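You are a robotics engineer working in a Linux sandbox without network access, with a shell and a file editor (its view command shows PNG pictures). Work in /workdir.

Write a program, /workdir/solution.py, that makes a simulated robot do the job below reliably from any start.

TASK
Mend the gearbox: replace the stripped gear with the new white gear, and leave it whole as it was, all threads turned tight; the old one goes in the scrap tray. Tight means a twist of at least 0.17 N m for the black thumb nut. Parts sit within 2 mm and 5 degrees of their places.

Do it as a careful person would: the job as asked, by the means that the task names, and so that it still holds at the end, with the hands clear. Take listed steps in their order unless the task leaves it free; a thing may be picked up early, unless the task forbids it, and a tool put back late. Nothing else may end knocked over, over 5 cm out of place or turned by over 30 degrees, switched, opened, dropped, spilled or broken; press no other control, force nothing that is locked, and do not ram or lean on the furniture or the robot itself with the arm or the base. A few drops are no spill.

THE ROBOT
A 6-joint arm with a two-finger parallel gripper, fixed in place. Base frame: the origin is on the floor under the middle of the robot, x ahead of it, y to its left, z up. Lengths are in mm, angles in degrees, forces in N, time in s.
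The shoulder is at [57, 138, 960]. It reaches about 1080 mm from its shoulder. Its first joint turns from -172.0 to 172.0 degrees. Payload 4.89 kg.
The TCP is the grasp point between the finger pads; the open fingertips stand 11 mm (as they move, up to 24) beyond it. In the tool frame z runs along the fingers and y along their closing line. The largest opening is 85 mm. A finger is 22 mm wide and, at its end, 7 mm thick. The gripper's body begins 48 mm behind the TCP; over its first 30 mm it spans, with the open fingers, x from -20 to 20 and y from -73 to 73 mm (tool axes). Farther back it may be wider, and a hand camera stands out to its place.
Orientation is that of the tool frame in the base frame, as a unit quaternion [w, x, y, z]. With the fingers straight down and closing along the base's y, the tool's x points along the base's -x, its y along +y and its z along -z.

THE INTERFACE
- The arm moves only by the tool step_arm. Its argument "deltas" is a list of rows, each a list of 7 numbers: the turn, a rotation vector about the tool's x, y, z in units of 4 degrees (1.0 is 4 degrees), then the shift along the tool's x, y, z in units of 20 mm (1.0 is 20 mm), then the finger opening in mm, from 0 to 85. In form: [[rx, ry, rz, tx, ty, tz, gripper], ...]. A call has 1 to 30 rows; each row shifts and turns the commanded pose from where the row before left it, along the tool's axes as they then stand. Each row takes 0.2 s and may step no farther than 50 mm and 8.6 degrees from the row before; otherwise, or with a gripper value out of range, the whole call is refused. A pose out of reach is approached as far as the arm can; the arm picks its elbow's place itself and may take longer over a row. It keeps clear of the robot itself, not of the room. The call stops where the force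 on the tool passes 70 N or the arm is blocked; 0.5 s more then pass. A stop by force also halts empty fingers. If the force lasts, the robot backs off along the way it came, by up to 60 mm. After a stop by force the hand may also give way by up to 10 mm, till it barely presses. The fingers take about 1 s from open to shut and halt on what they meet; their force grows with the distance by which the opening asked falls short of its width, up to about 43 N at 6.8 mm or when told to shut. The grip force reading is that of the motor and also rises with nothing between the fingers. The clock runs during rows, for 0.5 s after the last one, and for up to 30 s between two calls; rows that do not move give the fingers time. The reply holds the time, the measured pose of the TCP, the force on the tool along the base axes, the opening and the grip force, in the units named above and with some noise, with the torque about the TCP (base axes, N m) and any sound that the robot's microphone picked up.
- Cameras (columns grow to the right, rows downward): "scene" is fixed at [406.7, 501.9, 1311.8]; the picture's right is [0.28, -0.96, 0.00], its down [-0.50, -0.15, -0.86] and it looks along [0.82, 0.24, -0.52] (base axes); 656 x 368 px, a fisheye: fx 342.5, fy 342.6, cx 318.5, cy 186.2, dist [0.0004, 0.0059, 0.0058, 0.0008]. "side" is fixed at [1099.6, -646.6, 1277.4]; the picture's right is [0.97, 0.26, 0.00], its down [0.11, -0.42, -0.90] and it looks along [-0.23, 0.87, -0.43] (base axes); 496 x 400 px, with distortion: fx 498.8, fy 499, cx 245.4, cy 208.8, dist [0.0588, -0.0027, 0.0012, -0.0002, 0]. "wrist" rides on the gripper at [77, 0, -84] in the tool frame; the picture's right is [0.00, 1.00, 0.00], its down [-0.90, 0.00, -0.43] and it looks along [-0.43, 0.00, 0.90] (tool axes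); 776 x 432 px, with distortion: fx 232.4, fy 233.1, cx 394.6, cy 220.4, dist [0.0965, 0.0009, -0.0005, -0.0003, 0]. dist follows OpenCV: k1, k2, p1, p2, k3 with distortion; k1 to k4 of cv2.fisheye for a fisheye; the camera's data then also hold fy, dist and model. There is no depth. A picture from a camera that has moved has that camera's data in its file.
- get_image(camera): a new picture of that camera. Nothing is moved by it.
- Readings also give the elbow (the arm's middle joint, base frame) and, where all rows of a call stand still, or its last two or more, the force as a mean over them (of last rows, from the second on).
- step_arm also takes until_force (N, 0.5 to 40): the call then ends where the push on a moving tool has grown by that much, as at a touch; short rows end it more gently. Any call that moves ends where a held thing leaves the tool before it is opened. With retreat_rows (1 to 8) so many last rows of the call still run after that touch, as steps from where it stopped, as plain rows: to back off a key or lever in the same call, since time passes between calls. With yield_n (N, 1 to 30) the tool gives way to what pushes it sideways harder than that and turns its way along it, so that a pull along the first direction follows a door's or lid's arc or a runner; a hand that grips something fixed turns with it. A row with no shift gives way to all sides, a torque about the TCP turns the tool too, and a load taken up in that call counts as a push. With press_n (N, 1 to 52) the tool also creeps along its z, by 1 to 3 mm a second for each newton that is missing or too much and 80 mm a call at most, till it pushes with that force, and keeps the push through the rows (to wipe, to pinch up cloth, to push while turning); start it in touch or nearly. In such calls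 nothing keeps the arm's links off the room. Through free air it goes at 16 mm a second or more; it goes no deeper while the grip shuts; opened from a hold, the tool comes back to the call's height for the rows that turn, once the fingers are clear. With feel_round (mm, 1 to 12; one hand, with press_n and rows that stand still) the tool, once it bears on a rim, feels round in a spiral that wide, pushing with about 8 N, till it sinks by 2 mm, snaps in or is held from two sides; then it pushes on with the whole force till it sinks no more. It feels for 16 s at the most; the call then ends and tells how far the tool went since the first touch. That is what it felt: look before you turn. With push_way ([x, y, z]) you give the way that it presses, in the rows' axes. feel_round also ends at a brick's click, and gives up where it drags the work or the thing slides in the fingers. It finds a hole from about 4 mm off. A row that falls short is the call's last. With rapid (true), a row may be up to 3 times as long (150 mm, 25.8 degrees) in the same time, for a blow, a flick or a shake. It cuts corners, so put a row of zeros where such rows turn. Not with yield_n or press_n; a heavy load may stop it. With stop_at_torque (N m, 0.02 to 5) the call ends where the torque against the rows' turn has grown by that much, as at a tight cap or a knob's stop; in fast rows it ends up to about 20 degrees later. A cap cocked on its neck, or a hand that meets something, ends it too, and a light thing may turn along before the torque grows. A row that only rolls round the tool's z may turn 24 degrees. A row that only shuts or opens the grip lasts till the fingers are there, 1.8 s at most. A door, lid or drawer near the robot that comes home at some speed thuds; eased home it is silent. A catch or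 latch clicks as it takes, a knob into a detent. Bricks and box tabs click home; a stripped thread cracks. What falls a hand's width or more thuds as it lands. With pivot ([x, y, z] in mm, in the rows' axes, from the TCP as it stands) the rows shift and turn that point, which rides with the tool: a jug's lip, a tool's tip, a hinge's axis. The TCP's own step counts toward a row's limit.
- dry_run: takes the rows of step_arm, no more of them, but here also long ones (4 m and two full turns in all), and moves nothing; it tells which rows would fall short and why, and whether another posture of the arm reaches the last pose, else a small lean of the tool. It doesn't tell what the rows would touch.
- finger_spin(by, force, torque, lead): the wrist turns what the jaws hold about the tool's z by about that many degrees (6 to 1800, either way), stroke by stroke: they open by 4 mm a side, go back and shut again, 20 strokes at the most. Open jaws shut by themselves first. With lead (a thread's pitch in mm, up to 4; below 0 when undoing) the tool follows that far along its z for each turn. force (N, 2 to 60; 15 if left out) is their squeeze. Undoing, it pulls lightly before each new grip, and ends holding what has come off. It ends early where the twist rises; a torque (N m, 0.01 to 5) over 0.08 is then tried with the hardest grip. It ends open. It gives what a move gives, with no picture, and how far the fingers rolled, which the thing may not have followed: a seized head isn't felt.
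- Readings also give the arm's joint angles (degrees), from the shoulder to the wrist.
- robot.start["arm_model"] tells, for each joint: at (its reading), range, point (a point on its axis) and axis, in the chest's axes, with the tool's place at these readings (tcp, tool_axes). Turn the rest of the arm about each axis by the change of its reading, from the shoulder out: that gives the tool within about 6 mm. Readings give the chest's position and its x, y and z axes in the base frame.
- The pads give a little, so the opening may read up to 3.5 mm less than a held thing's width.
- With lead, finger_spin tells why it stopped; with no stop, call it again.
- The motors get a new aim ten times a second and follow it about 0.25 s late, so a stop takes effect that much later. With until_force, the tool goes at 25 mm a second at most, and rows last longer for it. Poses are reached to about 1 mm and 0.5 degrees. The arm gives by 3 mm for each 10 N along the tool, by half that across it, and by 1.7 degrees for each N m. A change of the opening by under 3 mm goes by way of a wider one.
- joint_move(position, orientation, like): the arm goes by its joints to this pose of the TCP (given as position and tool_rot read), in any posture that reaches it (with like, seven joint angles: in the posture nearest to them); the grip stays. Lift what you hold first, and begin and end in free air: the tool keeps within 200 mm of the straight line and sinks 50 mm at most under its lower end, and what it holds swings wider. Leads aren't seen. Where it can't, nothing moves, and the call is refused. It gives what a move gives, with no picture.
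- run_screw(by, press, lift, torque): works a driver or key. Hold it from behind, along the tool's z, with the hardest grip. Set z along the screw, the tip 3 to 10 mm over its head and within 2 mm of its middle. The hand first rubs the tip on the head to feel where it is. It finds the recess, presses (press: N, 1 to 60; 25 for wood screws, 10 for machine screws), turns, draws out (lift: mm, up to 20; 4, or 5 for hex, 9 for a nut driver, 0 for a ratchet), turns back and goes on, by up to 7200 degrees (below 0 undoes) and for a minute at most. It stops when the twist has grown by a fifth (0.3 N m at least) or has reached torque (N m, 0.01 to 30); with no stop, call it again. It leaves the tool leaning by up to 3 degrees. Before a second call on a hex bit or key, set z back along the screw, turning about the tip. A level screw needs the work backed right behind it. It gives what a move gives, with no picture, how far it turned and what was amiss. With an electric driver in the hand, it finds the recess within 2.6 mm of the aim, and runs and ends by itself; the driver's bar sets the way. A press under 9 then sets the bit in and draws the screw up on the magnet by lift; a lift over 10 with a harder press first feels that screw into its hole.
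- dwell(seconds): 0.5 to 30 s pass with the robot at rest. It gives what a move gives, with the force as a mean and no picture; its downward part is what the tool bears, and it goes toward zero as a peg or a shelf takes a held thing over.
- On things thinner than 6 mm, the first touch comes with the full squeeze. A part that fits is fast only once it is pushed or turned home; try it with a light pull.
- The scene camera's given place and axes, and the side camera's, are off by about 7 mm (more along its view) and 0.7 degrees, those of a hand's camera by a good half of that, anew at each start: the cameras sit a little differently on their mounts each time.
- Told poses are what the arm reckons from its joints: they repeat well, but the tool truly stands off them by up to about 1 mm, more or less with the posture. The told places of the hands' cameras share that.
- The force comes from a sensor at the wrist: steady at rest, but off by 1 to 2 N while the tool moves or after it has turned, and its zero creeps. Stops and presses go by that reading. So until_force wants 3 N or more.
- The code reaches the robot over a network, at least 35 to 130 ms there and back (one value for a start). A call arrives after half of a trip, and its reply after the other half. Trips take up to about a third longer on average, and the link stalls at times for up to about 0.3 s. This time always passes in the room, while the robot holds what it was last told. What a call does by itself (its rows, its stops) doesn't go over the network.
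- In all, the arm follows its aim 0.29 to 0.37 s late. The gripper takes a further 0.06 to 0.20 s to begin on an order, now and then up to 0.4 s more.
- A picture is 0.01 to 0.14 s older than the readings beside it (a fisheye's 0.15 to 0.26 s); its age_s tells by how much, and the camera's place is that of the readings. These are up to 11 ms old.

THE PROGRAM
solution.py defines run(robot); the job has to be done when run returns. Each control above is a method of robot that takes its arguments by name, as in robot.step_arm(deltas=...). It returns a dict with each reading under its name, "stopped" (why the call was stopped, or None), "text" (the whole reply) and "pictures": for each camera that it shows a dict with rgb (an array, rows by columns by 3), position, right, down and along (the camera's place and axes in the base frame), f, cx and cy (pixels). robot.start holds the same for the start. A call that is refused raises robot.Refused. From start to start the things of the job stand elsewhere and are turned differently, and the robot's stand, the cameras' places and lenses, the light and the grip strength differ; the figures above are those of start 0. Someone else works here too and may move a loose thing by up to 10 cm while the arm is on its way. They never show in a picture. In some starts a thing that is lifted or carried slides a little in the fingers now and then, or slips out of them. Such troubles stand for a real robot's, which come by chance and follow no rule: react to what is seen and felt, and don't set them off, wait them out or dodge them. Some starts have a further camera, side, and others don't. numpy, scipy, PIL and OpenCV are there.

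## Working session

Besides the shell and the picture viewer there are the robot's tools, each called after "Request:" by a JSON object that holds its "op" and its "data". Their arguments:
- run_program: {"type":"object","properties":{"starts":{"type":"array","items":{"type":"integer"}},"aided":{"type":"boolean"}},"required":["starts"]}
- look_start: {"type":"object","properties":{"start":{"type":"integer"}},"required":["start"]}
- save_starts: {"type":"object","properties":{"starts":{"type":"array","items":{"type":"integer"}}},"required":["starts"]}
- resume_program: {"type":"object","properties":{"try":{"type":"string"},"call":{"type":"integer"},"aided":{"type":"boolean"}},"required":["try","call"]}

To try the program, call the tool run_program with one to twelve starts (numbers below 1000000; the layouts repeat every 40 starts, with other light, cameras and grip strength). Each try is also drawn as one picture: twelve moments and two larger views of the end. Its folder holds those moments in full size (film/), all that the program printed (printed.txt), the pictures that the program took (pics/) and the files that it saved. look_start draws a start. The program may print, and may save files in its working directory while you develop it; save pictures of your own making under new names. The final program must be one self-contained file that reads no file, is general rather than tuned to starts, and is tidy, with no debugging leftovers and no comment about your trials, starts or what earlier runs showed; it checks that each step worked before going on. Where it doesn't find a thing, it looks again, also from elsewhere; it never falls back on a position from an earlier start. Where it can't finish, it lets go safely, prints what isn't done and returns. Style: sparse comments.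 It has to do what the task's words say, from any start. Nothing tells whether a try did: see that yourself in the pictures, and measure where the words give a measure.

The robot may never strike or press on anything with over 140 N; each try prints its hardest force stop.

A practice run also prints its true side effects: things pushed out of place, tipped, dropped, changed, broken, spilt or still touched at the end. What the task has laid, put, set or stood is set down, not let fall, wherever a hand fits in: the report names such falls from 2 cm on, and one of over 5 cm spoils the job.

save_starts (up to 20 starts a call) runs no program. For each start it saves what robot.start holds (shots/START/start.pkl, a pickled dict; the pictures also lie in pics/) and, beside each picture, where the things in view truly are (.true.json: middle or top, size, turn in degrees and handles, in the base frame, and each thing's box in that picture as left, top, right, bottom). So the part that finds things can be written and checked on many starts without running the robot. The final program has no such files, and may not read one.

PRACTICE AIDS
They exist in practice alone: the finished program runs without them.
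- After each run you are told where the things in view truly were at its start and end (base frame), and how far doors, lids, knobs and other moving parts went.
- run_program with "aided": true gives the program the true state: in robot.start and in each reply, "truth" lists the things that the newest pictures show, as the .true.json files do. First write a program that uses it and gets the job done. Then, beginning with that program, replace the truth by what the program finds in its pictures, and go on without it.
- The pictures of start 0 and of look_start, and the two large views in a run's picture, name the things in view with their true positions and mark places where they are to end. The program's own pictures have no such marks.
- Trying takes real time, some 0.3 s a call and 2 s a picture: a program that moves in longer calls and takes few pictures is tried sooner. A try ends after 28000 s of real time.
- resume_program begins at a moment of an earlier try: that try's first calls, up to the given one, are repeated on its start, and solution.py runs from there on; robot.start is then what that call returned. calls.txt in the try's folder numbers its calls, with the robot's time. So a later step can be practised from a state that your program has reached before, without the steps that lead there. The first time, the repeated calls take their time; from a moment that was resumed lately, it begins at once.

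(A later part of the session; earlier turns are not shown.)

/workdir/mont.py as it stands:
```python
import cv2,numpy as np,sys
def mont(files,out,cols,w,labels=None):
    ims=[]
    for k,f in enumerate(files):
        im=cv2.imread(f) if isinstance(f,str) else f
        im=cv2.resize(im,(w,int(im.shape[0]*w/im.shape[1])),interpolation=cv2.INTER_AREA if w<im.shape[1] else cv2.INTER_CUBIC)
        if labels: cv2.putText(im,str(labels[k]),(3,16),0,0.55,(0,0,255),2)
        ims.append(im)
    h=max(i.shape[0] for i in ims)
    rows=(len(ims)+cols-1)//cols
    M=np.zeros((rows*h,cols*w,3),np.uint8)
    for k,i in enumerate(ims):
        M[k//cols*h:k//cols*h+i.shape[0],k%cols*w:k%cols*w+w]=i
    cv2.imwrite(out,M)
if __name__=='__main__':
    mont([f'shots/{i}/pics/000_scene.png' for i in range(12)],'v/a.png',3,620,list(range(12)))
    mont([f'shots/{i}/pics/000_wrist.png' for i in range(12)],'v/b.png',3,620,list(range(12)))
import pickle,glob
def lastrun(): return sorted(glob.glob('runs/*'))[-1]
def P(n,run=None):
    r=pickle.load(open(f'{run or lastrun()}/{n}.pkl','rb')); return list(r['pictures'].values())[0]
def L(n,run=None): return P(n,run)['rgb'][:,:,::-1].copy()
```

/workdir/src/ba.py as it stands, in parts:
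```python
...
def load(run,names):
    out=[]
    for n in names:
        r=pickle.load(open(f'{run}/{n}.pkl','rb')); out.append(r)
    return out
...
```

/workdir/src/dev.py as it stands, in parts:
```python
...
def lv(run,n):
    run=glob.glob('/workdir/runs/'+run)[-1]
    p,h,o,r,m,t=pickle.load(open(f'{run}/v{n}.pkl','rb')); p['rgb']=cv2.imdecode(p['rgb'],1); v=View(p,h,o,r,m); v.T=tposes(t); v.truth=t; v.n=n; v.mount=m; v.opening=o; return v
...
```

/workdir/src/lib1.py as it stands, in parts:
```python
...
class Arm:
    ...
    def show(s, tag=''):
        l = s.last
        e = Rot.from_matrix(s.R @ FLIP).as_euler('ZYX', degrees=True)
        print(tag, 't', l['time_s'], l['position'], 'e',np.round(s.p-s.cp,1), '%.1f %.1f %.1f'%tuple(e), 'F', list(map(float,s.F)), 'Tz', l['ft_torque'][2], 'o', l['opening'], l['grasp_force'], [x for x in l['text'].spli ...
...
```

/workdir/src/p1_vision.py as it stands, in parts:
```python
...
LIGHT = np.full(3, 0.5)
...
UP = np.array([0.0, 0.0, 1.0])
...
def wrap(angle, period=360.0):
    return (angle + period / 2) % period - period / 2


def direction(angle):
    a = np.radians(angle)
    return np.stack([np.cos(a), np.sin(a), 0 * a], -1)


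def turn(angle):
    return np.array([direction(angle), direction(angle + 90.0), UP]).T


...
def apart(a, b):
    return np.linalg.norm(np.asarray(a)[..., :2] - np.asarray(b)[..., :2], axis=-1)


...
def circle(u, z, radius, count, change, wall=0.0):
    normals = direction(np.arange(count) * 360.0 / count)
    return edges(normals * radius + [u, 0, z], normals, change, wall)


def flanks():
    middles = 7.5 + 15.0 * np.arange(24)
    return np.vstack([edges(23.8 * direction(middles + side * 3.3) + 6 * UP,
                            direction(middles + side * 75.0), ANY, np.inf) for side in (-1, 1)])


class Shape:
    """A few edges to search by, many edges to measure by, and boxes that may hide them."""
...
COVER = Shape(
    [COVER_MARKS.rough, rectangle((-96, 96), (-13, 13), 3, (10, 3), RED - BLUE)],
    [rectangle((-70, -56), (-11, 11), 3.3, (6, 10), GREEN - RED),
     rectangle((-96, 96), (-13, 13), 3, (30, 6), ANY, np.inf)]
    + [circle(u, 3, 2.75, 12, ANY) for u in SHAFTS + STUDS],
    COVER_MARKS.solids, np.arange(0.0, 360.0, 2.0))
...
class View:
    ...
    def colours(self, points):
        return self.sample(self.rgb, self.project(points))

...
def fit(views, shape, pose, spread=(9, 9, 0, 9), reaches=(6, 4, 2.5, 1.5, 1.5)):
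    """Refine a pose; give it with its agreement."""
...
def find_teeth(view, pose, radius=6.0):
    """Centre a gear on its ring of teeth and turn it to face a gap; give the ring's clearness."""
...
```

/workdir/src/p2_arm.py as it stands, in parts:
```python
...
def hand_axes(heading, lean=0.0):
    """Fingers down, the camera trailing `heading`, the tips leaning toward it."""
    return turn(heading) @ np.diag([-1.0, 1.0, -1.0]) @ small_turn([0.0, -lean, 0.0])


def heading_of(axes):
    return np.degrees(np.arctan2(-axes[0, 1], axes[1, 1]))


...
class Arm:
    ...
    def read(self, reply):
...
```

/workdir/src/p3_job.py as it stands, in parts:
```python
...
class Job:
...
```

View /workdir/v/a.png

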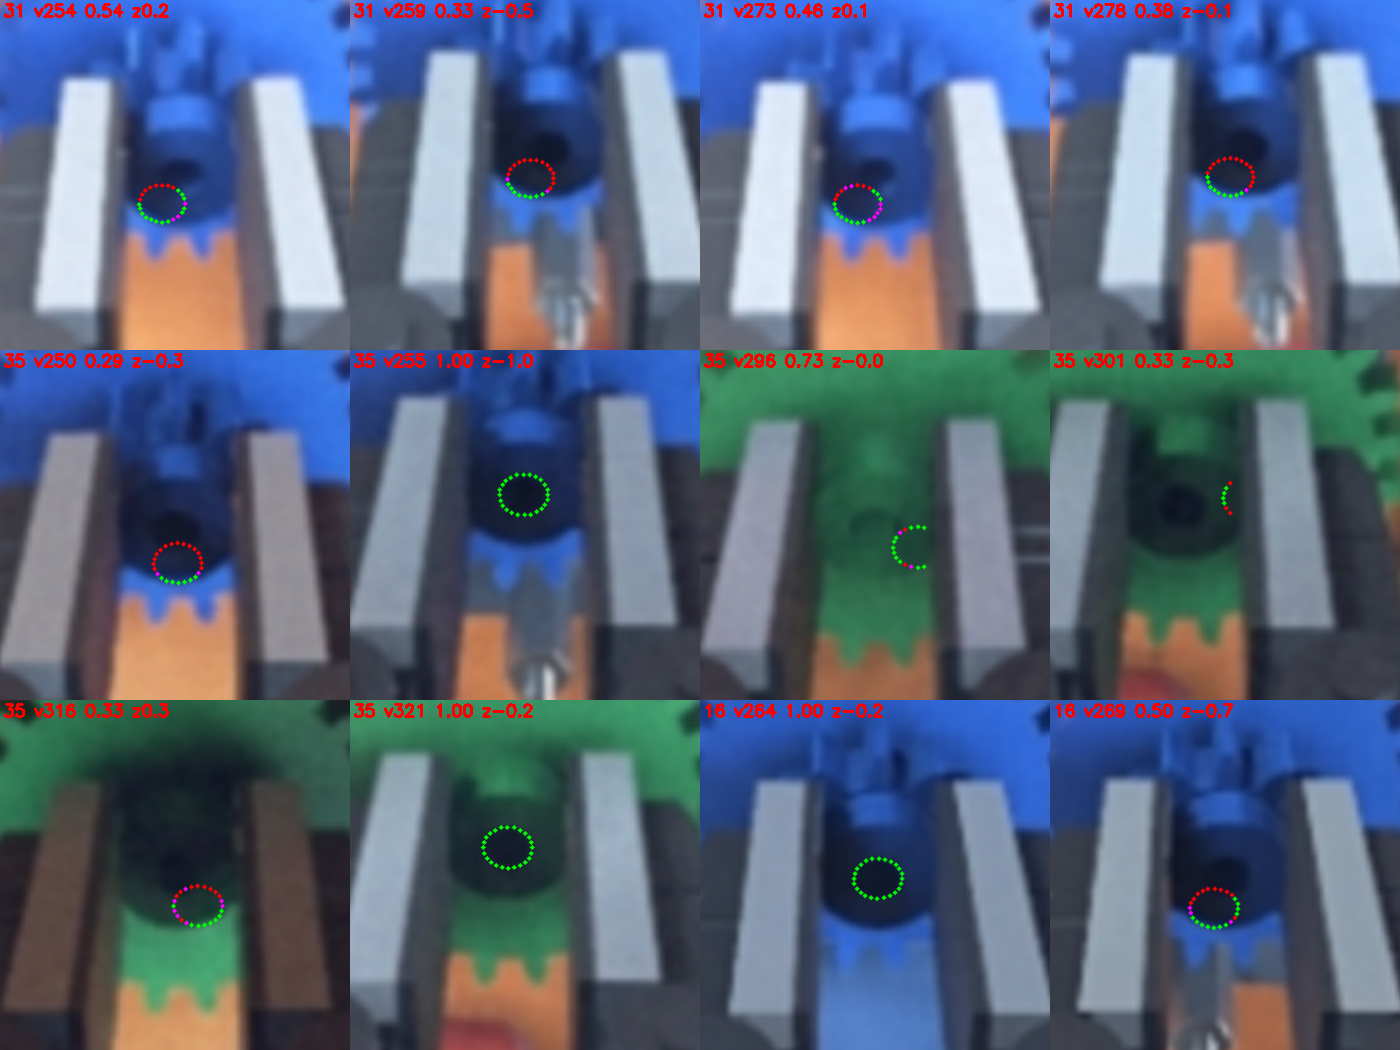

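```bash
cd /workdir; cat > test_held.py <<'E'
exec(open('/workdir/src/dev.py').read())
import re
class R: start=pickle.load(open('shots/0/start.pkl','rb'))
j=Job(R); P={p.name:p for p in j.parts}
def pairs(runs,what):
    for d in sorted(glob.glob('runs/'+runs)):
        run=d.split('/')[1]
        L=re.findall(r'= measure_held (.*?) v(\d+) \[(.*?)\] -> \(\[(.*?)\] ([\d.]+)',open(f'{d}/log.txt').read())
        L=[(a,int(n),np.array(e.split(),float),np.array(p.split(),float),float(s)) for a,n,e,p,s in L]
        for a,b in zip(L,L[1:]):
            if what in a[0] and a[0]==b[0] and a[2][2]<770 and b[2][2]>800: yield run,P[a[0]],a,b
def hd(v): return heading_of(v.hand_axes)
def test(runs,what,measure,show=lambda r:True):
    out=[]
    for run,part,a,b in pairs(runs,what):
        v,w=lv(run,a[1]),lv(run,b[1])
        p,s=measure(part,v,a[2]); ih=(p[:3]-v.hand)@v.hand_axes
        e=np.r_[w.hand+w.hand_axes@ih,p[3]-hd(v)+hd(w)]
        e[:2]-=(6 if part.colour else part.height)*w.hand_axes[:2,2]
        q,t=measure(part,w,e)
        d1=((p-a[2])[:3]@v.hand_axes)[:2]; db=((p-a[3])[:3]@v.hand_axes)[:2]; d2=((q-e)[:3]@w.hand_axes)[:2]
        T=[x for k,x in w.T.items() if x[2]>830]
        r=(run[2:],a[1],part.name[:5],'ih',ih[:2],'hover',d1,'bore',db,a[4],'s',round(s,2),round(t,2),'d2',d2,round(wrap(q[3]-e[3],15),1),'tz',round(T[0][2]-e[2],1) if T else None)
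        out.append(r)
        if show(r): print(*r)
    return out
E
cat > /tmp/t.py <<'E'
exec(open('/workdir/test_held.py').read())
def m(part,v,pose):
    p,s=find_teeth(v,pose,4)
    return fit([v],Shape([flanks()],[flanks()]),p,(1,1,0,2),(2,1.5))[0] if FIT else p,s
for FIT in (0,1):
    o=test('01[78]*','gear',m,lambda r: np.hypot(*r[14])>.7 or min(r[11],r[12])<.55 or np.hypot(*r[6])>1)
    print(len(o),'ih y',np.mean([r[4][1] for r in o]),np.std([r[4][1] for r in o]))
    for k in (6,8,14):
        a=np.array([r[k] for r in o if np.hypot(*r[k])<1.5]); print(o[0][k-1],a.mean(0),a.std(0))
E
python /tmp/t.py
```

```text
7_start13 201 white ih [-0.15 -0.26] hover [-0.46 -0.56] bore [ 0.11 -0.36] 1.0 s 1.1 1.07 d2 [0.28 0.96] 2.3 tz -0.8
7_start19 200 white ih [-0.3  0.4] hover [0.26 0.36] bore [0.38 0.24] 1.0 s 1.11 0.85 d2 [ 2.11 -0.43] -0.2 tz 0.0
7_start19 223 blue  ih [-0.63  0.02] hover [-0.63  0.09] bore [-0.28 -0.17] 1.0 s 1.01 0.87 d2 [0.79 0.14] 0.1 tz -0.8
7_start19 250 green ih [0.29 0.88] hover [0.25 0.97] bore [-0.02  0.92] 1.0 s 0.98 0.84 d2 [1.04 1.  ] 4.6 tz -0.7
7_start20 214 white ih [ 0.07 -0.14] hover [-0.22  0.39] bore [-0.02 -0.13] 1.0 s 1.13 1.07 d2 [ 1.24 -0.65] -1.7 tz -0.1
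7_start20 240 blue  ih [0.13 0.05] hover [-0.01 -0.2 ] bore [-0.11  0.21] 1.0 s 1.05 0.87 d2 [ 1.8  -0.39] -0.9 tz -0.5
7_start20 267 green ih [0.2  0.38] hover [-0.2  -0.01] bore [0.01 0.41] 1.0 s 0.99 0.82 d2 [ 1.6  -0.42] -2.4 tz -0.6
7_start22 206 white ih [-1.22  0.28] hover [0. 0.] bore [0.09 0.2 ] 1.0 s 1.14 1.06 d2 [ 2.88 -1.23] 5.2 tz -2.4
7_start22 252 blue  ih [ 0.01 -0.24] hover [-0.02 -0.28] bore [ 0.04 -0.22] 1.0 s 1.02 0.82 d2 [ 0.84 -0.1 ] -0.4 tz -0.3
7_start23 206 white ih [-0.32 -0.15] hover [ 0.  -0.8] bore [ 0.   -0.09] 0.75 s 1.09 1.04 d2 [0.35 0.77] 1.6 tz -0.3
7_start23 234 blue  ih [ 0.05 -0.2 ] hover [-0.29 -0.56] bore [ 0.14 -0.41] 1.0 s 1.06 0.97 d2 [-0.1   0.82] 1.7 tz 0.1
7_start23 264 green ih [ 0.4  -0.62] hover [ 0.14 -0.37] bore [ 0.04 -0.7 ] 1.0 s 1.02 0.87 d2 [-0.66  2.31] -3.7 tz -0.1
7_start25 233 white ih [-0.34  0.6 ] hover [-0.36  0.95] bore [-0.05  0.69] 0.92 s 1.09 1.0 d2 [ 0.11 -0.39] -6.2 tz -0.7
7_start27 203 white ih [ 0.42 -0.38] hover [0.37 0.24] bore [ 0.36 -0.44] 1.0 s 1.13 1.03 d2 [ 0.95 -0.31] -1.9 tz -0.2
7_start27 261 green ih [-0.23 -0.11] hover [0.11 0.17] bore [ 0.12 -0.03] 1.0 s 1.0 0.84 d2 [-0.16  1.51] 0.5 tz -0.4
8_start16 264 blue  ih [-0.28  0.48] hover [-0.3   0.55] bore [-0.07  0.43] 1.0 s 1.04 0.94 d2 [ 1.37 -1.47] -3.4 tz -0.7
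8_start16 287 blue  ih [-0.85 -0.67] hover [-0.29 -1.09] bore [-0.12 -0.52] 1.0 s 0.98 0.91 d2 [1.54 0.47] 0.4 tz -0.5
8_start16 312 green ih [-0.01  0.95] hover [0.48 1.19] bore [0.06 0.95] 1.0 s 0.92 0.84 d2 [ 0.99 -2.88] -7.0 tz -0.1
8_start18 237 white ih [0.11 0.14] hover [-0.17 -0.1 ] bore [0.02 0.02] 1.0 s 1.06 1.07 d2 [ 1.22 -1.38] -3.6 tz 0.1
8_start18 286 blue  ih [-0.25  0.63] hover [-0.48  0.36] bore [-0.23  0.56] 1.0 s 1.0 0.88 d2 [ 2.11 -1.16] -2.4 tz -0.2
8_start18 311 green ih [-0.27  0.37] hover [-0.3   0.56] bore [-0.08  0.21] 1.0 s 1.01 0.78 d2 [ 2.09 -1.54] -0.2 tz -0.1
8_start26 224 white ih [-0.62  0.33] hover [-0.26  0.67] bore [0.03 0.41] 1.0 s 1.08 0.94 d2 [ 1.76 -1.34] -3.2 tz -0.2
8_start26 254 blue  ih [-0.58  0.21] hover [-0.03  0.8 ] bore [-0.12  0.03] 0.92 s 0.96 0.72 d2 [ 2.12 -0.72] -1.9 tz 0.1
8_start26 283 green ih [ 0.29 -0.67] hover [-0.4  -0.72] bore [-0.13 -0.63] 1.0 s 0.93 0.74 d2 [-1.37  1.77] -1.5 tz -0.9
8_start28 207 white ih [ 0.07 -0.1 ] hover [-0.01 -0.28] bore [-0.04 -0.23] 1.0 s 1.14 1.1 d2 [ 0.91 -1.33] 1.9 tz 0.8
8_start28 242 blue  ih [0.31 0.65] hover [-0.12  0.43] bore [0.22 0.58] 1.0 s 0.95 0.89 d2 [ 0.76 -2.1 ] -4.6 tz -0.3
8_start28 263 green ih [-0.6  -0.92] hover [-0.59 -0.54] bore [-0.18 -1.02] 1.0 s 0.96 0.91 d2 [ 1.49 -0.83] -2.8 tz -0.0
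8_start29 287 green ih [0.02 0.76] hover [0.1  1.02] bore [0.22 0.89] 1.0 s 1.02 0.96 d2 [-0.43 -0.13] -0.6 tz -0.8
8_start30 282 green ih [ 0.56 -0.09] hover [-0.21 -0.39] bore [ 0.04 -0.14] 1.0 s 0.98 0.82 d2 [-0.8  -0.72] 5.8 tz -0.5
8_start31 220 white ih [ 0.93 -0.03] hover [ 0.19 -0.35] bore [0.2  0.03] 1.0 s 1.13 1.07 d2 [ 1.06 -1.2 ] -6.8 tz -0.6
8_start31 254 blue  ih [-0.51 -0.39] hover [0.22 0.34] bore [3.98 2.05] 0.54 s 0.87 0.83 d2 [ 1.66 -0.47] 4.0 tz -0.5
8_start31 273 blue  ih [ 1.37 -0.22] hover [ 1.5  -0.25] bore [5.28 1.95] 0.46 s 0.89 0.87 d2 [ 0.09 -1.72] -3.0 tz -0.1
8_start31 291 blue  ih [ 0.12 -1.93] hover [ 0.43 -2.24] bore [ 0.77 -1.86] 1.0 s 0.88 0.84 d2 [1.11 1.17] -1.6 tz 0.3
8_start31 312 blue  ih [ 1.6  -0.66] hover [ 1.43 -0.29] bore [2.97 3.02] 0.59 s 0.87 0.81 d2 [ 0.22 -0.59] 5.3 tz 0.0
8_start31 336 blue  ih [-0.13 -1.44] hover [ 0.59 -1.31] bore [2.81 2.29] 0.53 s 0.85 0.84 d2 [ 0.66 -0.5 ] -6.2 tz -0.1
8_start31 360 blue  ih [ 1.5  -0.31] hover [0.59 0.57] bore [5.05 0.93] 0.54 s 0.88 0.84 d2 [ 1.51 -0.58] 3.6 tz -0.5
8_start31 382 blue  ih [ 1.34 -1.23] hover [ 1.14 -1.2 ] bore [ 5.61 -0.12] 0.62 s 0.88 0.84 d2 [-0.09 -0.84] -6.4 tz 0.1
8_start31 404 blue  ih [ 1.26 -0.51] hover [ 0.79 -0.24] bore [5.28 0.88] 0.54 s 0.87 0.85 d2 [ 0.14 -1.44] 4.5 tz -0.4
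8_start33 214 white ih [-0.01  0.36] hover [0.07 0.39] bore [0.26 0.33] 0.92 s 1.1 1.1 d2 [ 0.74 -1.55] -3.3 tz -0.5
8_start33 271 green ih [-0.04  0.14] hover [-0.05 -0.19] bore [0.05 0.12] 1.0 s 0.97 0.82 d2 [-0.57  1.02] -5.7 tz -1.4
8_start34 224 white ih [ 0.62 -0.32] hover [0. 0.] bore [ 0.08 -0.42] 1.0 s 1.13 1.07 d2 [ 1.12 -1.03] -2.6 tz -0.7
8_start34 251 blue  ih [0.38 0.21] hover [ 0.13 -0.25] bore [0.11 0.06] 0.92 s 1.02 0.8 d2 [ 0.95 -0.3 ] -1.2 tz -0.8
8_start34 281 green ih [-1.03 -1.53] hover [-0.77 -1.64] bore [-0.53 -1.71] 1.0 s 0.95 0.73 d2 [0.73 2.08] 3.0 tz -0.5
8_start35 222 white ih [ 0.29 -1.16] hover [ 0.53 -1.64] bore [ 0.87 -1.16] 0.71 s 1.0 1.03 d2 [0.57 0.28] 0.5 tz -0.8
8_start35 250 blue  ih [-0.48 -0.3 ] hover [-0.42 -0.42] bore [ 4.39 -0.46] 0.29 s 1.08 0.88 d2 [ 1.56 -0.13] -0.6 tz -1.0
8_start35 271 blue  ih [-0.29 -0.21] hover [-0.05 -0.89] bore [ 0.35 -0.37] 0.88 s 0.97 0.86 d2 [ 1.27 -0.13] -0.7 tz -0.0
8_start35 296 green ih [-0.18  0.04] hover [-0.1  -0.17] bore [ 2.57 -4.54] 0.73 s 0.97 0.93 d2 [-0.83  0.87] 1.7 tz -0.2
8_start35 316 green ih [0.29 0.09] hover [0.07 0.27] bore [ 3.9  -1.98] 0.33 s 1.04 0.92 d2 [-0.25  0.86] 1.7 tz -0.2
8_start35 334 green ih [-0.11 -0.18] hover [-0.27 -0.07] bore [-0.2  -4.69] 0.93 s 0.99 0.92 d2 [-0.11  0.99] 1.7 tz -0.3
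8_start35 352 green ih [0.06 0.04] hover [-0.1  -0.17] bore [ 2.51 -5.58] 0.5 s 0.98 0.91 d2 [ 1.21 -2.16] -5.7 tz -0.1
8_start35 388 green ih [ 2.43 -0.49] hover [ 2.18 -0.37] bore [ 2.17 -0.54] 0.71 s 0.85 0.9 d2 [-2.91  1.66] 4.1 tz -0.7
8_start36 212 white ih [0.44 0.42] hover [0.4 0.6] bore [0.27 0.34] 1.0 s 1.17 1.07 d2 [-0.31 -0.65] -0.9 tz -0.5
77 ih y -0.12253034307330814 0.5739401471652499
hover [-0.02 -0.04] [0.35 0.56]
bore [ 0.05 -0.03] [0.2 0.5]
d2 [0.15 0.04] [0.47 0.54]
7_start13 201 white ih [-0.12 -0.32] hover [-0.42 -0.62] bore [ 0.15 -0.43] 1.0 s 1.1 1.07 d2 [-0.05  1.07] 2.4 tz -0.8
7_start19 200 white ih [-0.57 -0.17] hover [-0.01 -0.21] bore [ 0.11 -0.34] 1.0 s 1.11 0.88 d2 [0.04 1.32] 3.1 tz 0.0
7_start19 250 green ih [0.28 0.15] hover [0.24 0.25] bore [-0.03  0.2 ] 1.0 s 0.98 0.83 d2 [0.84 2.28] -5.5 tz -0.7
7_start20 214 white ih [-0.01 -0.2 ] hover [-0.3   0.34] bore [-0.1  -0.19] 1.0 s 1.13 1.08 d2 [ 0.48 -0.72] -2.1 tz -0.1
7_start22 206 white ih [-1.27 -0.18] hover [-0.05 -0.46] bore [ 0.04 -0.26] 1.0 s 1.14 1.05 d2 [ 2.41 -0.84] 6.0 tz -2.4
7_start23 264 green ih [0.36 0.07] hover [0.1  0.32] bore [ 0. -0.] 1.0 s 1.02 0.87 d2 [0.05 1.85] -4.3 tz -0.1
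7_start25 209 white ih [-0.1  -0.63] hover [ 0.31 -0.61] bore [-0.88 -0.65] 0.42 s 1.0 1.0 d2 [-0.11  1.05] -2.9 tz -1.0
7_start27 261 green ih [-0.29  0.  ] hover [0.05 0.28] bore [0.06 0.08] 1.0 s 1.0 0.85 d2 [0.73 1.72] 2.7 tz -0.4
8_start16 234 white ih [-0.36 -0.34] hover [ 0.   -0.21] bore [ 0.02 -0.26] 1.0 s 0.93 1.01 d2 [ 0.09 -0.74] -2.2 tz -1.0
8_start16 264 blue  ih [-0.28  0.18] hover [-0.31  0.26] bore [-0.07  0.13] 1.0 s 1.04 0.94 d2 [ 0.72 -1.39] -3.5 tz -0.7
8_start16 312 green ih [-0.06  0.04] hover [0.44 0.28] bore [0.02 0.04] 1.0 s 0.92 0.84 d2 [ 0.73 -1.58] -3.9 tz -0.1
8_start18 237 white ih [ 0.06 -0.04] hover [-0.23 -0.28] bore [-0.03 -0.15] 1.0 s 1.06 1.07 d2 [ 0.59 -0.91] -2.5 tz 0.1
8_start18 286 blue  ih [0.02 0.2 ] hover [-0.22 -0.07] bore [0.03 0.13] 1.0 s 1.0 0.82 d2 [ 0.91 -1.79] -4.4 tz -0.2
8_start18 311 green ih [-0.2   0.09] hover [-0.23  0.28] bore [-0.   -0.07] 1.0 s 1.01 0.78 d2 [ 1.75 -1.  ] 2.3 tz -0.1
8_start26 224 white ih [-0.64  0.03] hover [-0.28  0.38] bore [0.01 0.11] 1.0 s 1.08 0.94 d2 [ 0.58 -1.04] -2.7 tz -0.2
8_start26 254 blue  ih [-0.68 -0.01] hover [-0.13  0.59] bore [-0.22 -0.18] 0.92 s 0.96 0.72 d2 [ 0.85 -0.08] -0.4 tz 0.1
8_start26 283 green ih [ 0.34 -0.  ] hover [-0.35 -0.06] bore [-0.08  0.03] 1.0 s 0.93 0.75 d2 [-1.67  0.75] -3.7 tz -0.9
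8_start28 207 white ih [0.03 0.02] hover [-0.05 -0.15] bore [-0.08 -0.1 ] 1.0 s 1.14 1.09 d2 [ 0.03 -1.2 ] 2.5 tz 0.8
8_start28 242 blue  ih [0.26 0.31] hover [-0.17  0.09] bore [0.16 0.24] 1.0 s 0.95 0.9 d2 [ 0.67 -1.47] -3.4 tz -0.3
8_start28 263 green ih [-0.51 -1.3 ] hover [-0.51 -0.92] bore [-0.1 -1.4] 1.0 s 0.96 0.87 d2 [1.02 0.06] -0.5 tz -0.0
8_start29 226 white ih [-0.27  0.27] hover [-0.07  0.43] bore [-0.01  0.23] 1.0 s 1.12 1.08 d2 [-0.02 -0.87] -1.9 tz -0.4
8_start29 287 green ih [-0.24  1.14] hover [-0.16  1.39] bore [-0.04  1.26] 1.0 s 1.02 0.96 d2 [-0.09 -1.04] -2.6 tz -0.8
8_start30 282 green ih [0.35 0.05] hover [-0.42 -0.26] bore [-0.17 -0.01] 1.0 s 0.98 0.82 d2 [-0.09  1.82] -4.5 tz -0.5
8_start31 220 white ih [0.82 0.27] hover [ 0.07 -0.05] bore [0.09 0.33] 1.0 s 1.13 1.06 d2 [ 0.3 -0.8] -6.0 tz -0.6
8_start31 254 blue  ih [-0.69 -0.06] hover [0.03 0.66] bore [3.79 2.38] 0.54 s 0.87 0.83 d2 [ 0.29 -1.8 ] 4.4 tz -0.5
8_start31 273 blue  ih [0.11 0.19] hover [0.24 0.16] bore [4.03 2.36] 0.46 s 0.89 0.86 d2 [-0.3  -2.07] -4.0 tz -0.1
8_start31 291 blue  ih [-0.3  -1.49] hover [ 0.01 -1.8 ] bore [ 0.34 -1.42] 1.0 s 0.88 0.84 d2 [1.52 0.36] -4.1 tz 0.3
8_start31 312 blue  ih [ 0.48 -1.23] hover [ 0.3  -0.86] bore [1.85 2.45] 0.59 s 0.87 0.81 d2 [1.24 0.17] 6.6 tz 0.0
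8_start31 336 blue  ih [-0.65 -1.43] hover [ 0.07 -1.3 ] bore [2.29 2.3 ] 0.53 s 0.85 0.85 d2 [ 1.02 -1.62] -4.3 tz -0.1
8_start31 360 blue  ih [ 1.15 -0.05] hover [0.25 0.83] bore [4.71 1.19] 0.54 s 0.88 0.84 d2 [ 1.46 -1.14] 3.2 tz -0.5
8_start31 382 blue  ih [ 0.55 -1.34] hover [ 0.35 -1.31] bore [ 4.83 -0.23] 0.62 s 0.88 0.85 d2 [ 0.33 -1.42] -3.3 tz 0.1
8_start31 404 blue  ih [0.47 0.18] hover [0.   0.45] bore [4.49 1.57] 0.54 s 0.87 0.85 d2 [-0.19 -2.  ] 5.0 tz -0.4
8_start32 219 white ih [-0.42  0.83] hover [-0.47  0.97] bore [-0.12  0.73] 1.0 s 1.12 1.05 d2 [ 0.17 -0.8 ] -1.8 tz 0.2
8_start32 274 green ih [-0.57  1.54] hover [-0.43  1.11] bore [-0.08  1.56] 1.0 s 0.94 0.86 d2 [ 0.62 -0.12] -0.1 tz -0.1
8_start33 214 white ih [-0.13  0.47] hover [-0.05  0.51] bore [0.14 0.44] 0.92 s 1.1 1.1 d2 [ 0.27 -1.3 ] -2.8 tz -0.5
8_start33 271 green ih [0.02 0.08] hover [ 0.01 -0.25] bore [0.12 0.06] 1.0 s 0.97 0.82 d2 [0.19 1.77] -4.2 tz -1.4
8_start34 224 white ih [ 0.58 -0.46] hover [-0.05 -0.14] bore [ 0.04 -0.56] 1.0 s 1.13 1.06 d2 [ 0.36 -1.1 ] -2.6 tz -0.7
8_start34 281 green ih [-1.15 -1.52] hover [-0.89 -1.63] bore [-0.65 -1.7 ] 1.0 s 0.95 0.73 d2 [0.9  1.56] 3.2 tz -0.5
8_start35 222 white ih [-0.34 -0.84] hover [-0.1  -1.32] bore [ 0.24 -0.84] 0.71 s 1.0 1.03 d2 [ 0.41 -0.23] -0.7 tz -0.8
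8_start35 250 blue  ih [-0.53 -0.12] hover [-0.47 -0.24] bore [ 4.35 -0.27] 0.29 s 1.08 0.88 d2 [ 0.37 -1.39] -3.5 tz -1.0
8_start35 271 blue  ih [-0.59  0.06] hover [-0.34 -0.62] bore [ 0.05 -0.1 ] 0.88 s 0.97 0.86 d2 [ 0.63 -1.46] -3.6 tz -0.0
8_start35 296 green ih [-0.25 -0.05] hover [-0.17 -0.27] bore [ 2.5  -4.63] 0.73 s 0.97 0.93 d2 [-1.02  1.36] 3.3 tz -0.2
8_start35 316 green ih [ 0.18 -0.06] hover [-0.04  0.12] bore [ 3.79 -2.13] 0.33 s 1.04 0.91 d2 [-0.58  1.58] 3.5 tz -0.2
8_start35 352 green ih [0.12 0.04] hover [-0.04 -0.17] bore [ 2.58 -5.58] 0.5 s 0.98 0.91 d2 [ 0.7  -1.65] -4.3 tz -0.1
8_start35 388 green ih [1.04 0.05] hover [0.78 0.17] bore [ 0.78 -0.  ] 0.71 s 0.85 0.9 d2 [-1.69  1.45] 3.4 tz -0.6
8_start36 212 white ih [0.07 0.29] hover [0.03 0.46] bore [-0.1  0.2] 1.0 s 1.17 1.06 d2 [0.04 1.27] 2.9 tz -0.5
77 ih y -0.10257515229734018 0.5083852202674897
hover [-0.12 -0.07] [0.25 0.53]
bore [-0.03 -0.09] [0.19 0.4 ]
d2 [ 0.23 -0.15] [0.29 0.63]
```

```bash
cd /workdir; sed -i 's/(6 if part.colour else part.height)/part.height/' test_held.py; cat > /tmp/t.py <<'E'
exec(open('/workdir/test_held.py').read())
def m(part,view,pose):
    if part is j.cover:
        fits=[fit([view], COVER, pose+[0,0,z,0], (3, 3, 0, 2), (5, 3, 1.5, 1.5)) for z in (0,-3,3,-6,6)]
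        print([round(f[1],2) for f in fits],end=' ')
        return max(fits,key=lambda f:f[1]+0.1*(f is fits[0]))
    bore = [circle(0, part.height, 2.65, 24, 2 * LIGHT)]
    shifts = [(x, y, 0) for x in np.arange(-6, 6.1, 0.3) for y in (-0.5, 0, 0.5)]
    centres = (pose[:3] + part.height * UP + shifts @ turn(heading_of(view.hand_axes)).T)[:, None]
    rays = direction(np.arange(0.0, 360.0, 15.0))
    rise = (view.colours(centres + 3.6 * rays) - view.colours(centres + 1.7 * rays)).sum(2)
    clear = (rise / (abs(rise) + 15)).mean(1)
    middle = centres[clear.argmax(), 0]
    p,s=fit([view], Shape(bore, bore), np.r_[middle[:2], pose[2:]], (0.5, 0.5, 0, 0), (2, 1.5))
    global sec; far=apart(centres[:,0],middle)>2.5; sec.append((round(clear.max(),2),round(clear[far].max(),2),round(s,2)))
    return p,clear.max()
for what in ('gear','nut','cover'):
    sec=[]
    def show(r):
        b=np.hypot(*r[14])>.7 or min(r[11],r[12])<.4 or abs(r[6][0])>.8 or abs(r[4][1])>.7 or what=='cover'
        if b: print(*[str(tuple(map(float,x))) for x in sec[-2:]],end=' ')
        return b
    o=test('01[78]*',what,m,show)
    print(len(o),'ih y',np.mean([r[4][1] for r in o]),np.std([r[4][1] for r in o]))
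    for k in (6,8,14):
        a=np.array([r[k] for r in o if np.hypot(*r[k])<1.5]); print(o[0][k-1],a.mean(0),a.std(0))
    if sec: print('second best',np.sort([s[1] for s in sec])[-12:])
E
python /tmp/t.py
```

```text
(0.9700000286102295, 0.1899999976158142, 1.0) (0.7599999904632568, 0.3499999940395355, 0.42) 7_start20 214 white ih [ 0.08 -0.01] hover [-0.21  0.52] bore [-0.  0.] 1.0 s 0.97 0.76 d2 [1.1  1.19] -0.0 tz -0.1
(0.8899999856948853, 0.47999998927116394, 1.0) (0.8899999856948853, 0.4099999964237213, 0.71) 7_start22 206 white ih [-1.34  0.02] hover [-0.11 -0.26] bore [-0.02 -0.06] 1.0 s 0.89 0.89 d2 [2.07 0.25] 0.0 tz -2.4
(0.7599999904632568, 0.5299999713897705, 0.38) (0.7400000095367432, 0.3499999940395355, 0.96) 8_start31 312 blue  ih [ 1.55 -0.38] hover [ 1.37 -0.02] bore [2.92 3.29] 0.59 s 0.76 0.74 d2 [-1.29  0.35] 0.0 tz 0.0
(0.3400000035762787, 0.03999999910593033, 0.79) (0.7200000286102295, 0.33000001311302185, 1.0) 8_start35 296 green ih [-0.33  0.05] hover [-0.25 -0.17] bore [ 2.41 -4.54] 0.73 s 0.34 0.72 d2 [ 0.25 -0.11] -0.0 tz -0.2
77 ih y -0.006792258302046742 0.14106146403646982
hover [-0.1  -0.02] [0.27 0.33]
bore [-0.02 -0.  ] [0.15 0.02]
d2 [-0.04  0.03] [0.22 0.15]
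second best [0.49 0.5  0.51 0.52 0.52 0.52 0.53 0.53 0.53 0.58 0.59 0.62]
(0.8600000143051147, 0.44999998807907104, 1.0) (0.8100000023841858, 0.3100000023841858, 1.0) 7_start19 306 right ih [-1.16 -0.25] hover [-0.56 -0.56] bore [-0.02 -0.01] 1.0 s 0.86 0.81 d2 [0.4  0.65] -0.0 tz 0.1
(0.7799999713897705, 0.25999999046325684, 1.0) (0.8199999928474426, 0.28999999165534973, 1.0) 7_start19 324 right ih [-0.41 -0.39] hover [-0.32 -0.06] bore [ 0.01 -0.02] 1.0 s 0.78 0.82 d2 [0.41 0.7 ] 0.0 tz -0.6
(0.8100000023841858, 0.46000000834465027, 1.0) (0.8299999833106995, 0.33000001311302185, 1.0) 7_start19 348 right ih [-0.78 -0.25] hover [ 0.02 -0.26] bore [-0.   -0.01] 1.0 s 0.81 0.83 d2 [0.14 0.73] 0.0 tz -0.1
(0.7400000095367432, 0.28999999165534973, 0.96) (0.7799999713897705, 0.4000000059604645, 1.0) 7_start25 364 right ih [-0.85  0.71] hover [-0.68 -0.47] bore [-0.01 -0.02] 0.92 s 0.74 0.78 d2 [-0.25  0.  ] 0.0 tz 0.6
(0.6399999856948853, 0.1899999976158142, 0.96) (0.7799999713897705, 0.20000000298023224, 1.0) 8_start28 311 right ih [-0.45 -0.13] hover [-0.34 -0.01] bore [ 0.   -0.01] 0.96 s 0.64 0.78 d2 [-1.99  0.38] -0.0 tz 1.6
43 ih y 0.04893920541106044 0.23649177537874763
hover [-0.18  0.02] [0.25 0.41]
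bore [-0.   -0.02] [0.06 0.09]
d2 [0.03 0.04] [0.22 0.3 ]
second best [0.36 0.38 0.39 0.39 0.4  0.4  0.44 0.45 0.46 0.56 0.57 0.62]
[0.99, 0.56, 0.62, 0.37, 0.45] [0.84, 0.57, 0.54, 0.35, 0.55]  7_start13 280 cover ih [0.12 0.09] hover [-0.03 -0.4 ] bore [-0.  0.] 0.99 s 0.99 0.84 d2 [ 0.03 -0.05] -0.0 tz -0.6
[0.98, 0.45, 0.6, 0.37, 0.47] [0.88, 0.62, 0.62, 0.41, 0.38]  7_start19 279 cover ih [-0.47  0.15] hover [-0.12  0.24] bore [-0.01  0.  ] 0.99 s 0.98 0.88 d2 [-0.02 -0.08] 0.0 tz -0.4
[1.0, 0.55, 0.58, 0.31, 0.3] [0.51, 0.62, 0.36, 0.89, 0.34]  7_start20 294 cover ih [0.36 0.09] hover [-0.05  0.38] bore [-0.    0.01] 1.0 s 1.0 0.89 d2 [-0.02  0.07] -0.1 tz -5.6
[0.97, 0.48, 0.58, 0.34, 0.35] [0.91, 0.51, 0.59, 0.37, 0.38]  7_start20 364 cover ih [-0.38 -0.13] hover [-0.25 -0.12] bore [0. 0.] 0.96 s 0.97 0.91 d2 [0.24 0.24] 0.1 tz -0.3
[0.98, 0.44, 0.52, 0.34, 0.44] [0.88, 0.45, 0.52, 0.33, 0.4]  7_start21 298 cover ih [0.75 0.05] hover [0.08 0.66] bore [ 0.   -0.01] 0.98 s 0.98 0.88 d2 [0. 0.] -0.0 tz 0.0
[0.92, 0.51, 0.58, 0.34, 0.34] [0.87, 0.49, 0.52, 0.38, 0.38]  7_start22 305 cover ih [ 0.19 -0.01] hover [ 0.32 -0.19] bore [-0.   -0.01] 0.93 s 0.92 0.87 d2 [-0.01  0.12] -0.0 tz -0.4
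[1.0, 0.64, 0.59, 0.39, 0.39] [0.96, 0.64, 0.58, 0.41, 0.42]  7_start23 293 cover ih [0.29 0.09] hover [-0.44 -0.19] bore [-0.  0.] 1.0 s 1.0 0.96 d2 [-0.03 -0.03] 0.0 tz -0.6
[0.99, 0.5, 0.63, 0.38, 0.44] [0.93, 0.57, 0.56, 0.37, 0.37]  7_start24 288 cover ih [ 0.16 -0.12] hover [0.04 0.12] bore [ 0. -0.] 0.99 s 0.99 0.93 d2 [-0.01  0.03] -0.0 tz 0.2
[0.91, 0.47, 0.56, 0.35, 0.39] [0.8, 0.55, 0.52, 0.35, 0.35]  7_start25 337 cover ih [0.04 0.16] hover [-0.15  0.71] bore [-0. -0.] 0.91 s 0.91 0.8 d2 [ 0.03 -0.02] -0.0 tz -0.3
[1.0, 0.55, 0.47, 0.37, 0.33] [0.59, 0.95, 0.38, 0.5, 0.29]  7_start27 308 cover ih [0.31 0.04] hover [ 0.29 -0.03] bore [0.   0.01] 1.0 s 1.0 0.95 d2 [0.   0.02] 0.1 tz -3.8
[1.0, 0.57, 0.48, 0.36, 0.31] [0.66, 0.67, 0.45, 0.41, 0.3]  7_start27 360 cover ih [-0.1   0.01] hover [-0.29 -0.14] bore [ 0. -0.] 1.0 s 1.0 0.66 d2 [0.17 0.02] -0.1 tz -0.9
[0.97, 0.45, 0.6, 0.37, 0.34] [0.8, 0.54, 0.53, 0.41, 0.38]  8_start16 338 cover ih [-0.25  0.09] hover [-0.39 -0.63] bore [-0.   -0.01] 0.97 s 0.97 0.8 d2 [-0.1  0.1] 0.0 tz -0.9
[1.0, 0.6, 0.48, 0.33, 0.41] [0.86, 0.52, 0.57, 0.41, 0.41]  8_start18 337 cover ih [-0.36  0.13] hover [0.18 0.13] bore [-0. -0.] 1.0 s 1.0 0.86 d2 [ 0.01 -0.02] -0.0 tz -0.0
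[0.96, 0.42, 0.59, 0.36, 0.38] [0.91, 0.48, 0.51, 0.37, 0.34]  8_start26 312 cover ih [-0.04  0.08] hover [-0.04 -0.05] bore [ 0. -0.] 0.97 s 0.96 0.91 d2 [-0.07  0.06] 0.1 tz -0.3
[0.92, 0.62, 0.59, 0.36, 0.43] [0.91, 0.58, 0.52, 0.41, 0.35]  8_start28 287 cover ih [-0.08  0.17] hover [-0.03 -0.08] bore [ 0.01 -0.  ] 0.92 s 0.92 0.91 d2 [0.01 0.1 ] 0.0 tz -0.8
[1.0, 0.59, 0.59, 0.32, 0.52] [0.95, 0.51, 0.67, 0.41, 0.51]  8_start29 315 cover ih [ 0.7  -0.06] hover [0.28 0.42] bore [-0.    0.01] 1.0 s 1.0 0.95 d2 [0.13 0.13] -0.0 tz 0.1
[1.0, 0.56, 0.48, 0.35, 0.38] [0.95, 0.61, 0.43, 0.38, 0.39]  8_start30 305 cover ih [0.02 0.04] hover [-0.09  0.2 ] bore [0. 0.] 1.0 s 1.0 0.95 d2 [0.   0.01] 0.0 tz -0.1
[1.0, 0.55, 0.48, 0.4, 0.39] [0.9, 0.56, 0.66, 0.38, 0.49]  8_start32 302 cover ih [-0.62  0.12] hover [0.39 0.14] bore [0.01 0.  ] 1.0 s 1.0 0.9 d2 [0.05 0.08] 0.0 tz -0.0
[1.0, 0.56, 0.54, 0.38, 0.41] [0.62, 0.8, 0.42, 0.59, 0.33]  8_start33 300 cover ih [-0.26  0.09] hover [-0.24 -0.01] bore [ 0. -0.] 1.0 s 1.0 0.8 d2 [ 0.22 -0.02] -0.3 tz -4.6
[1.0, 0.59, 0.57, 0.41, 0.44] [0.88, 0.64, 0.65, 0.45, 0.38]  8_start33 321 cover ih [0.98 0.11] hover [0.03 0.05] bore [-0.  0.] 1.0 s 1.0 0.88 d2 [ 0.13 -0.01] -0.0 tz -0.9
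[0.98, 0.54, 0.58, 0.36, 0.42] [0.94, 0.57, 0.54, 0.31, 0.32]  8_start34 309 cover ih [-0.56  0.2 ] hover [-0.44  0.53] bore [0. 0.] 0.98 s 0.98 0.94 d2 [ 0.01 -0.01] -0.0 tz 1.0
[0.97, 0.46, 0.59, 0.3, 0.48] [0.77, 0.54, 0.64, 0.41, 0.47]  8_start35 416 cover ih [0.14 0.1 ] hover [-0.13  0.2 ] bore [0.01 0.  ] 0.98 s 0.97 0.77 d2 [-0.22 -0.  ] 0.1 tz -0.9
[1.0, 0.52, 0.51, 0.31, 0.34] [0.96, 0.55, 0.5, 0.37, 0.33]  8_start36 295 cover ih [-0.06  0.12] hover [-0.21 -0.25] bore [0.   0.01] 1.0 s 1.0 0.96 d2 [0.01 0.03] 0.0 tz 0.0
23 ih y 0.07037365504203685 0.0835079785511792
hover [-0.06  0.07] [0.23 0.32]
bore [0. 0.] [0. 0.]
d2 [0.03 0.03] [0.1  0.07]
```

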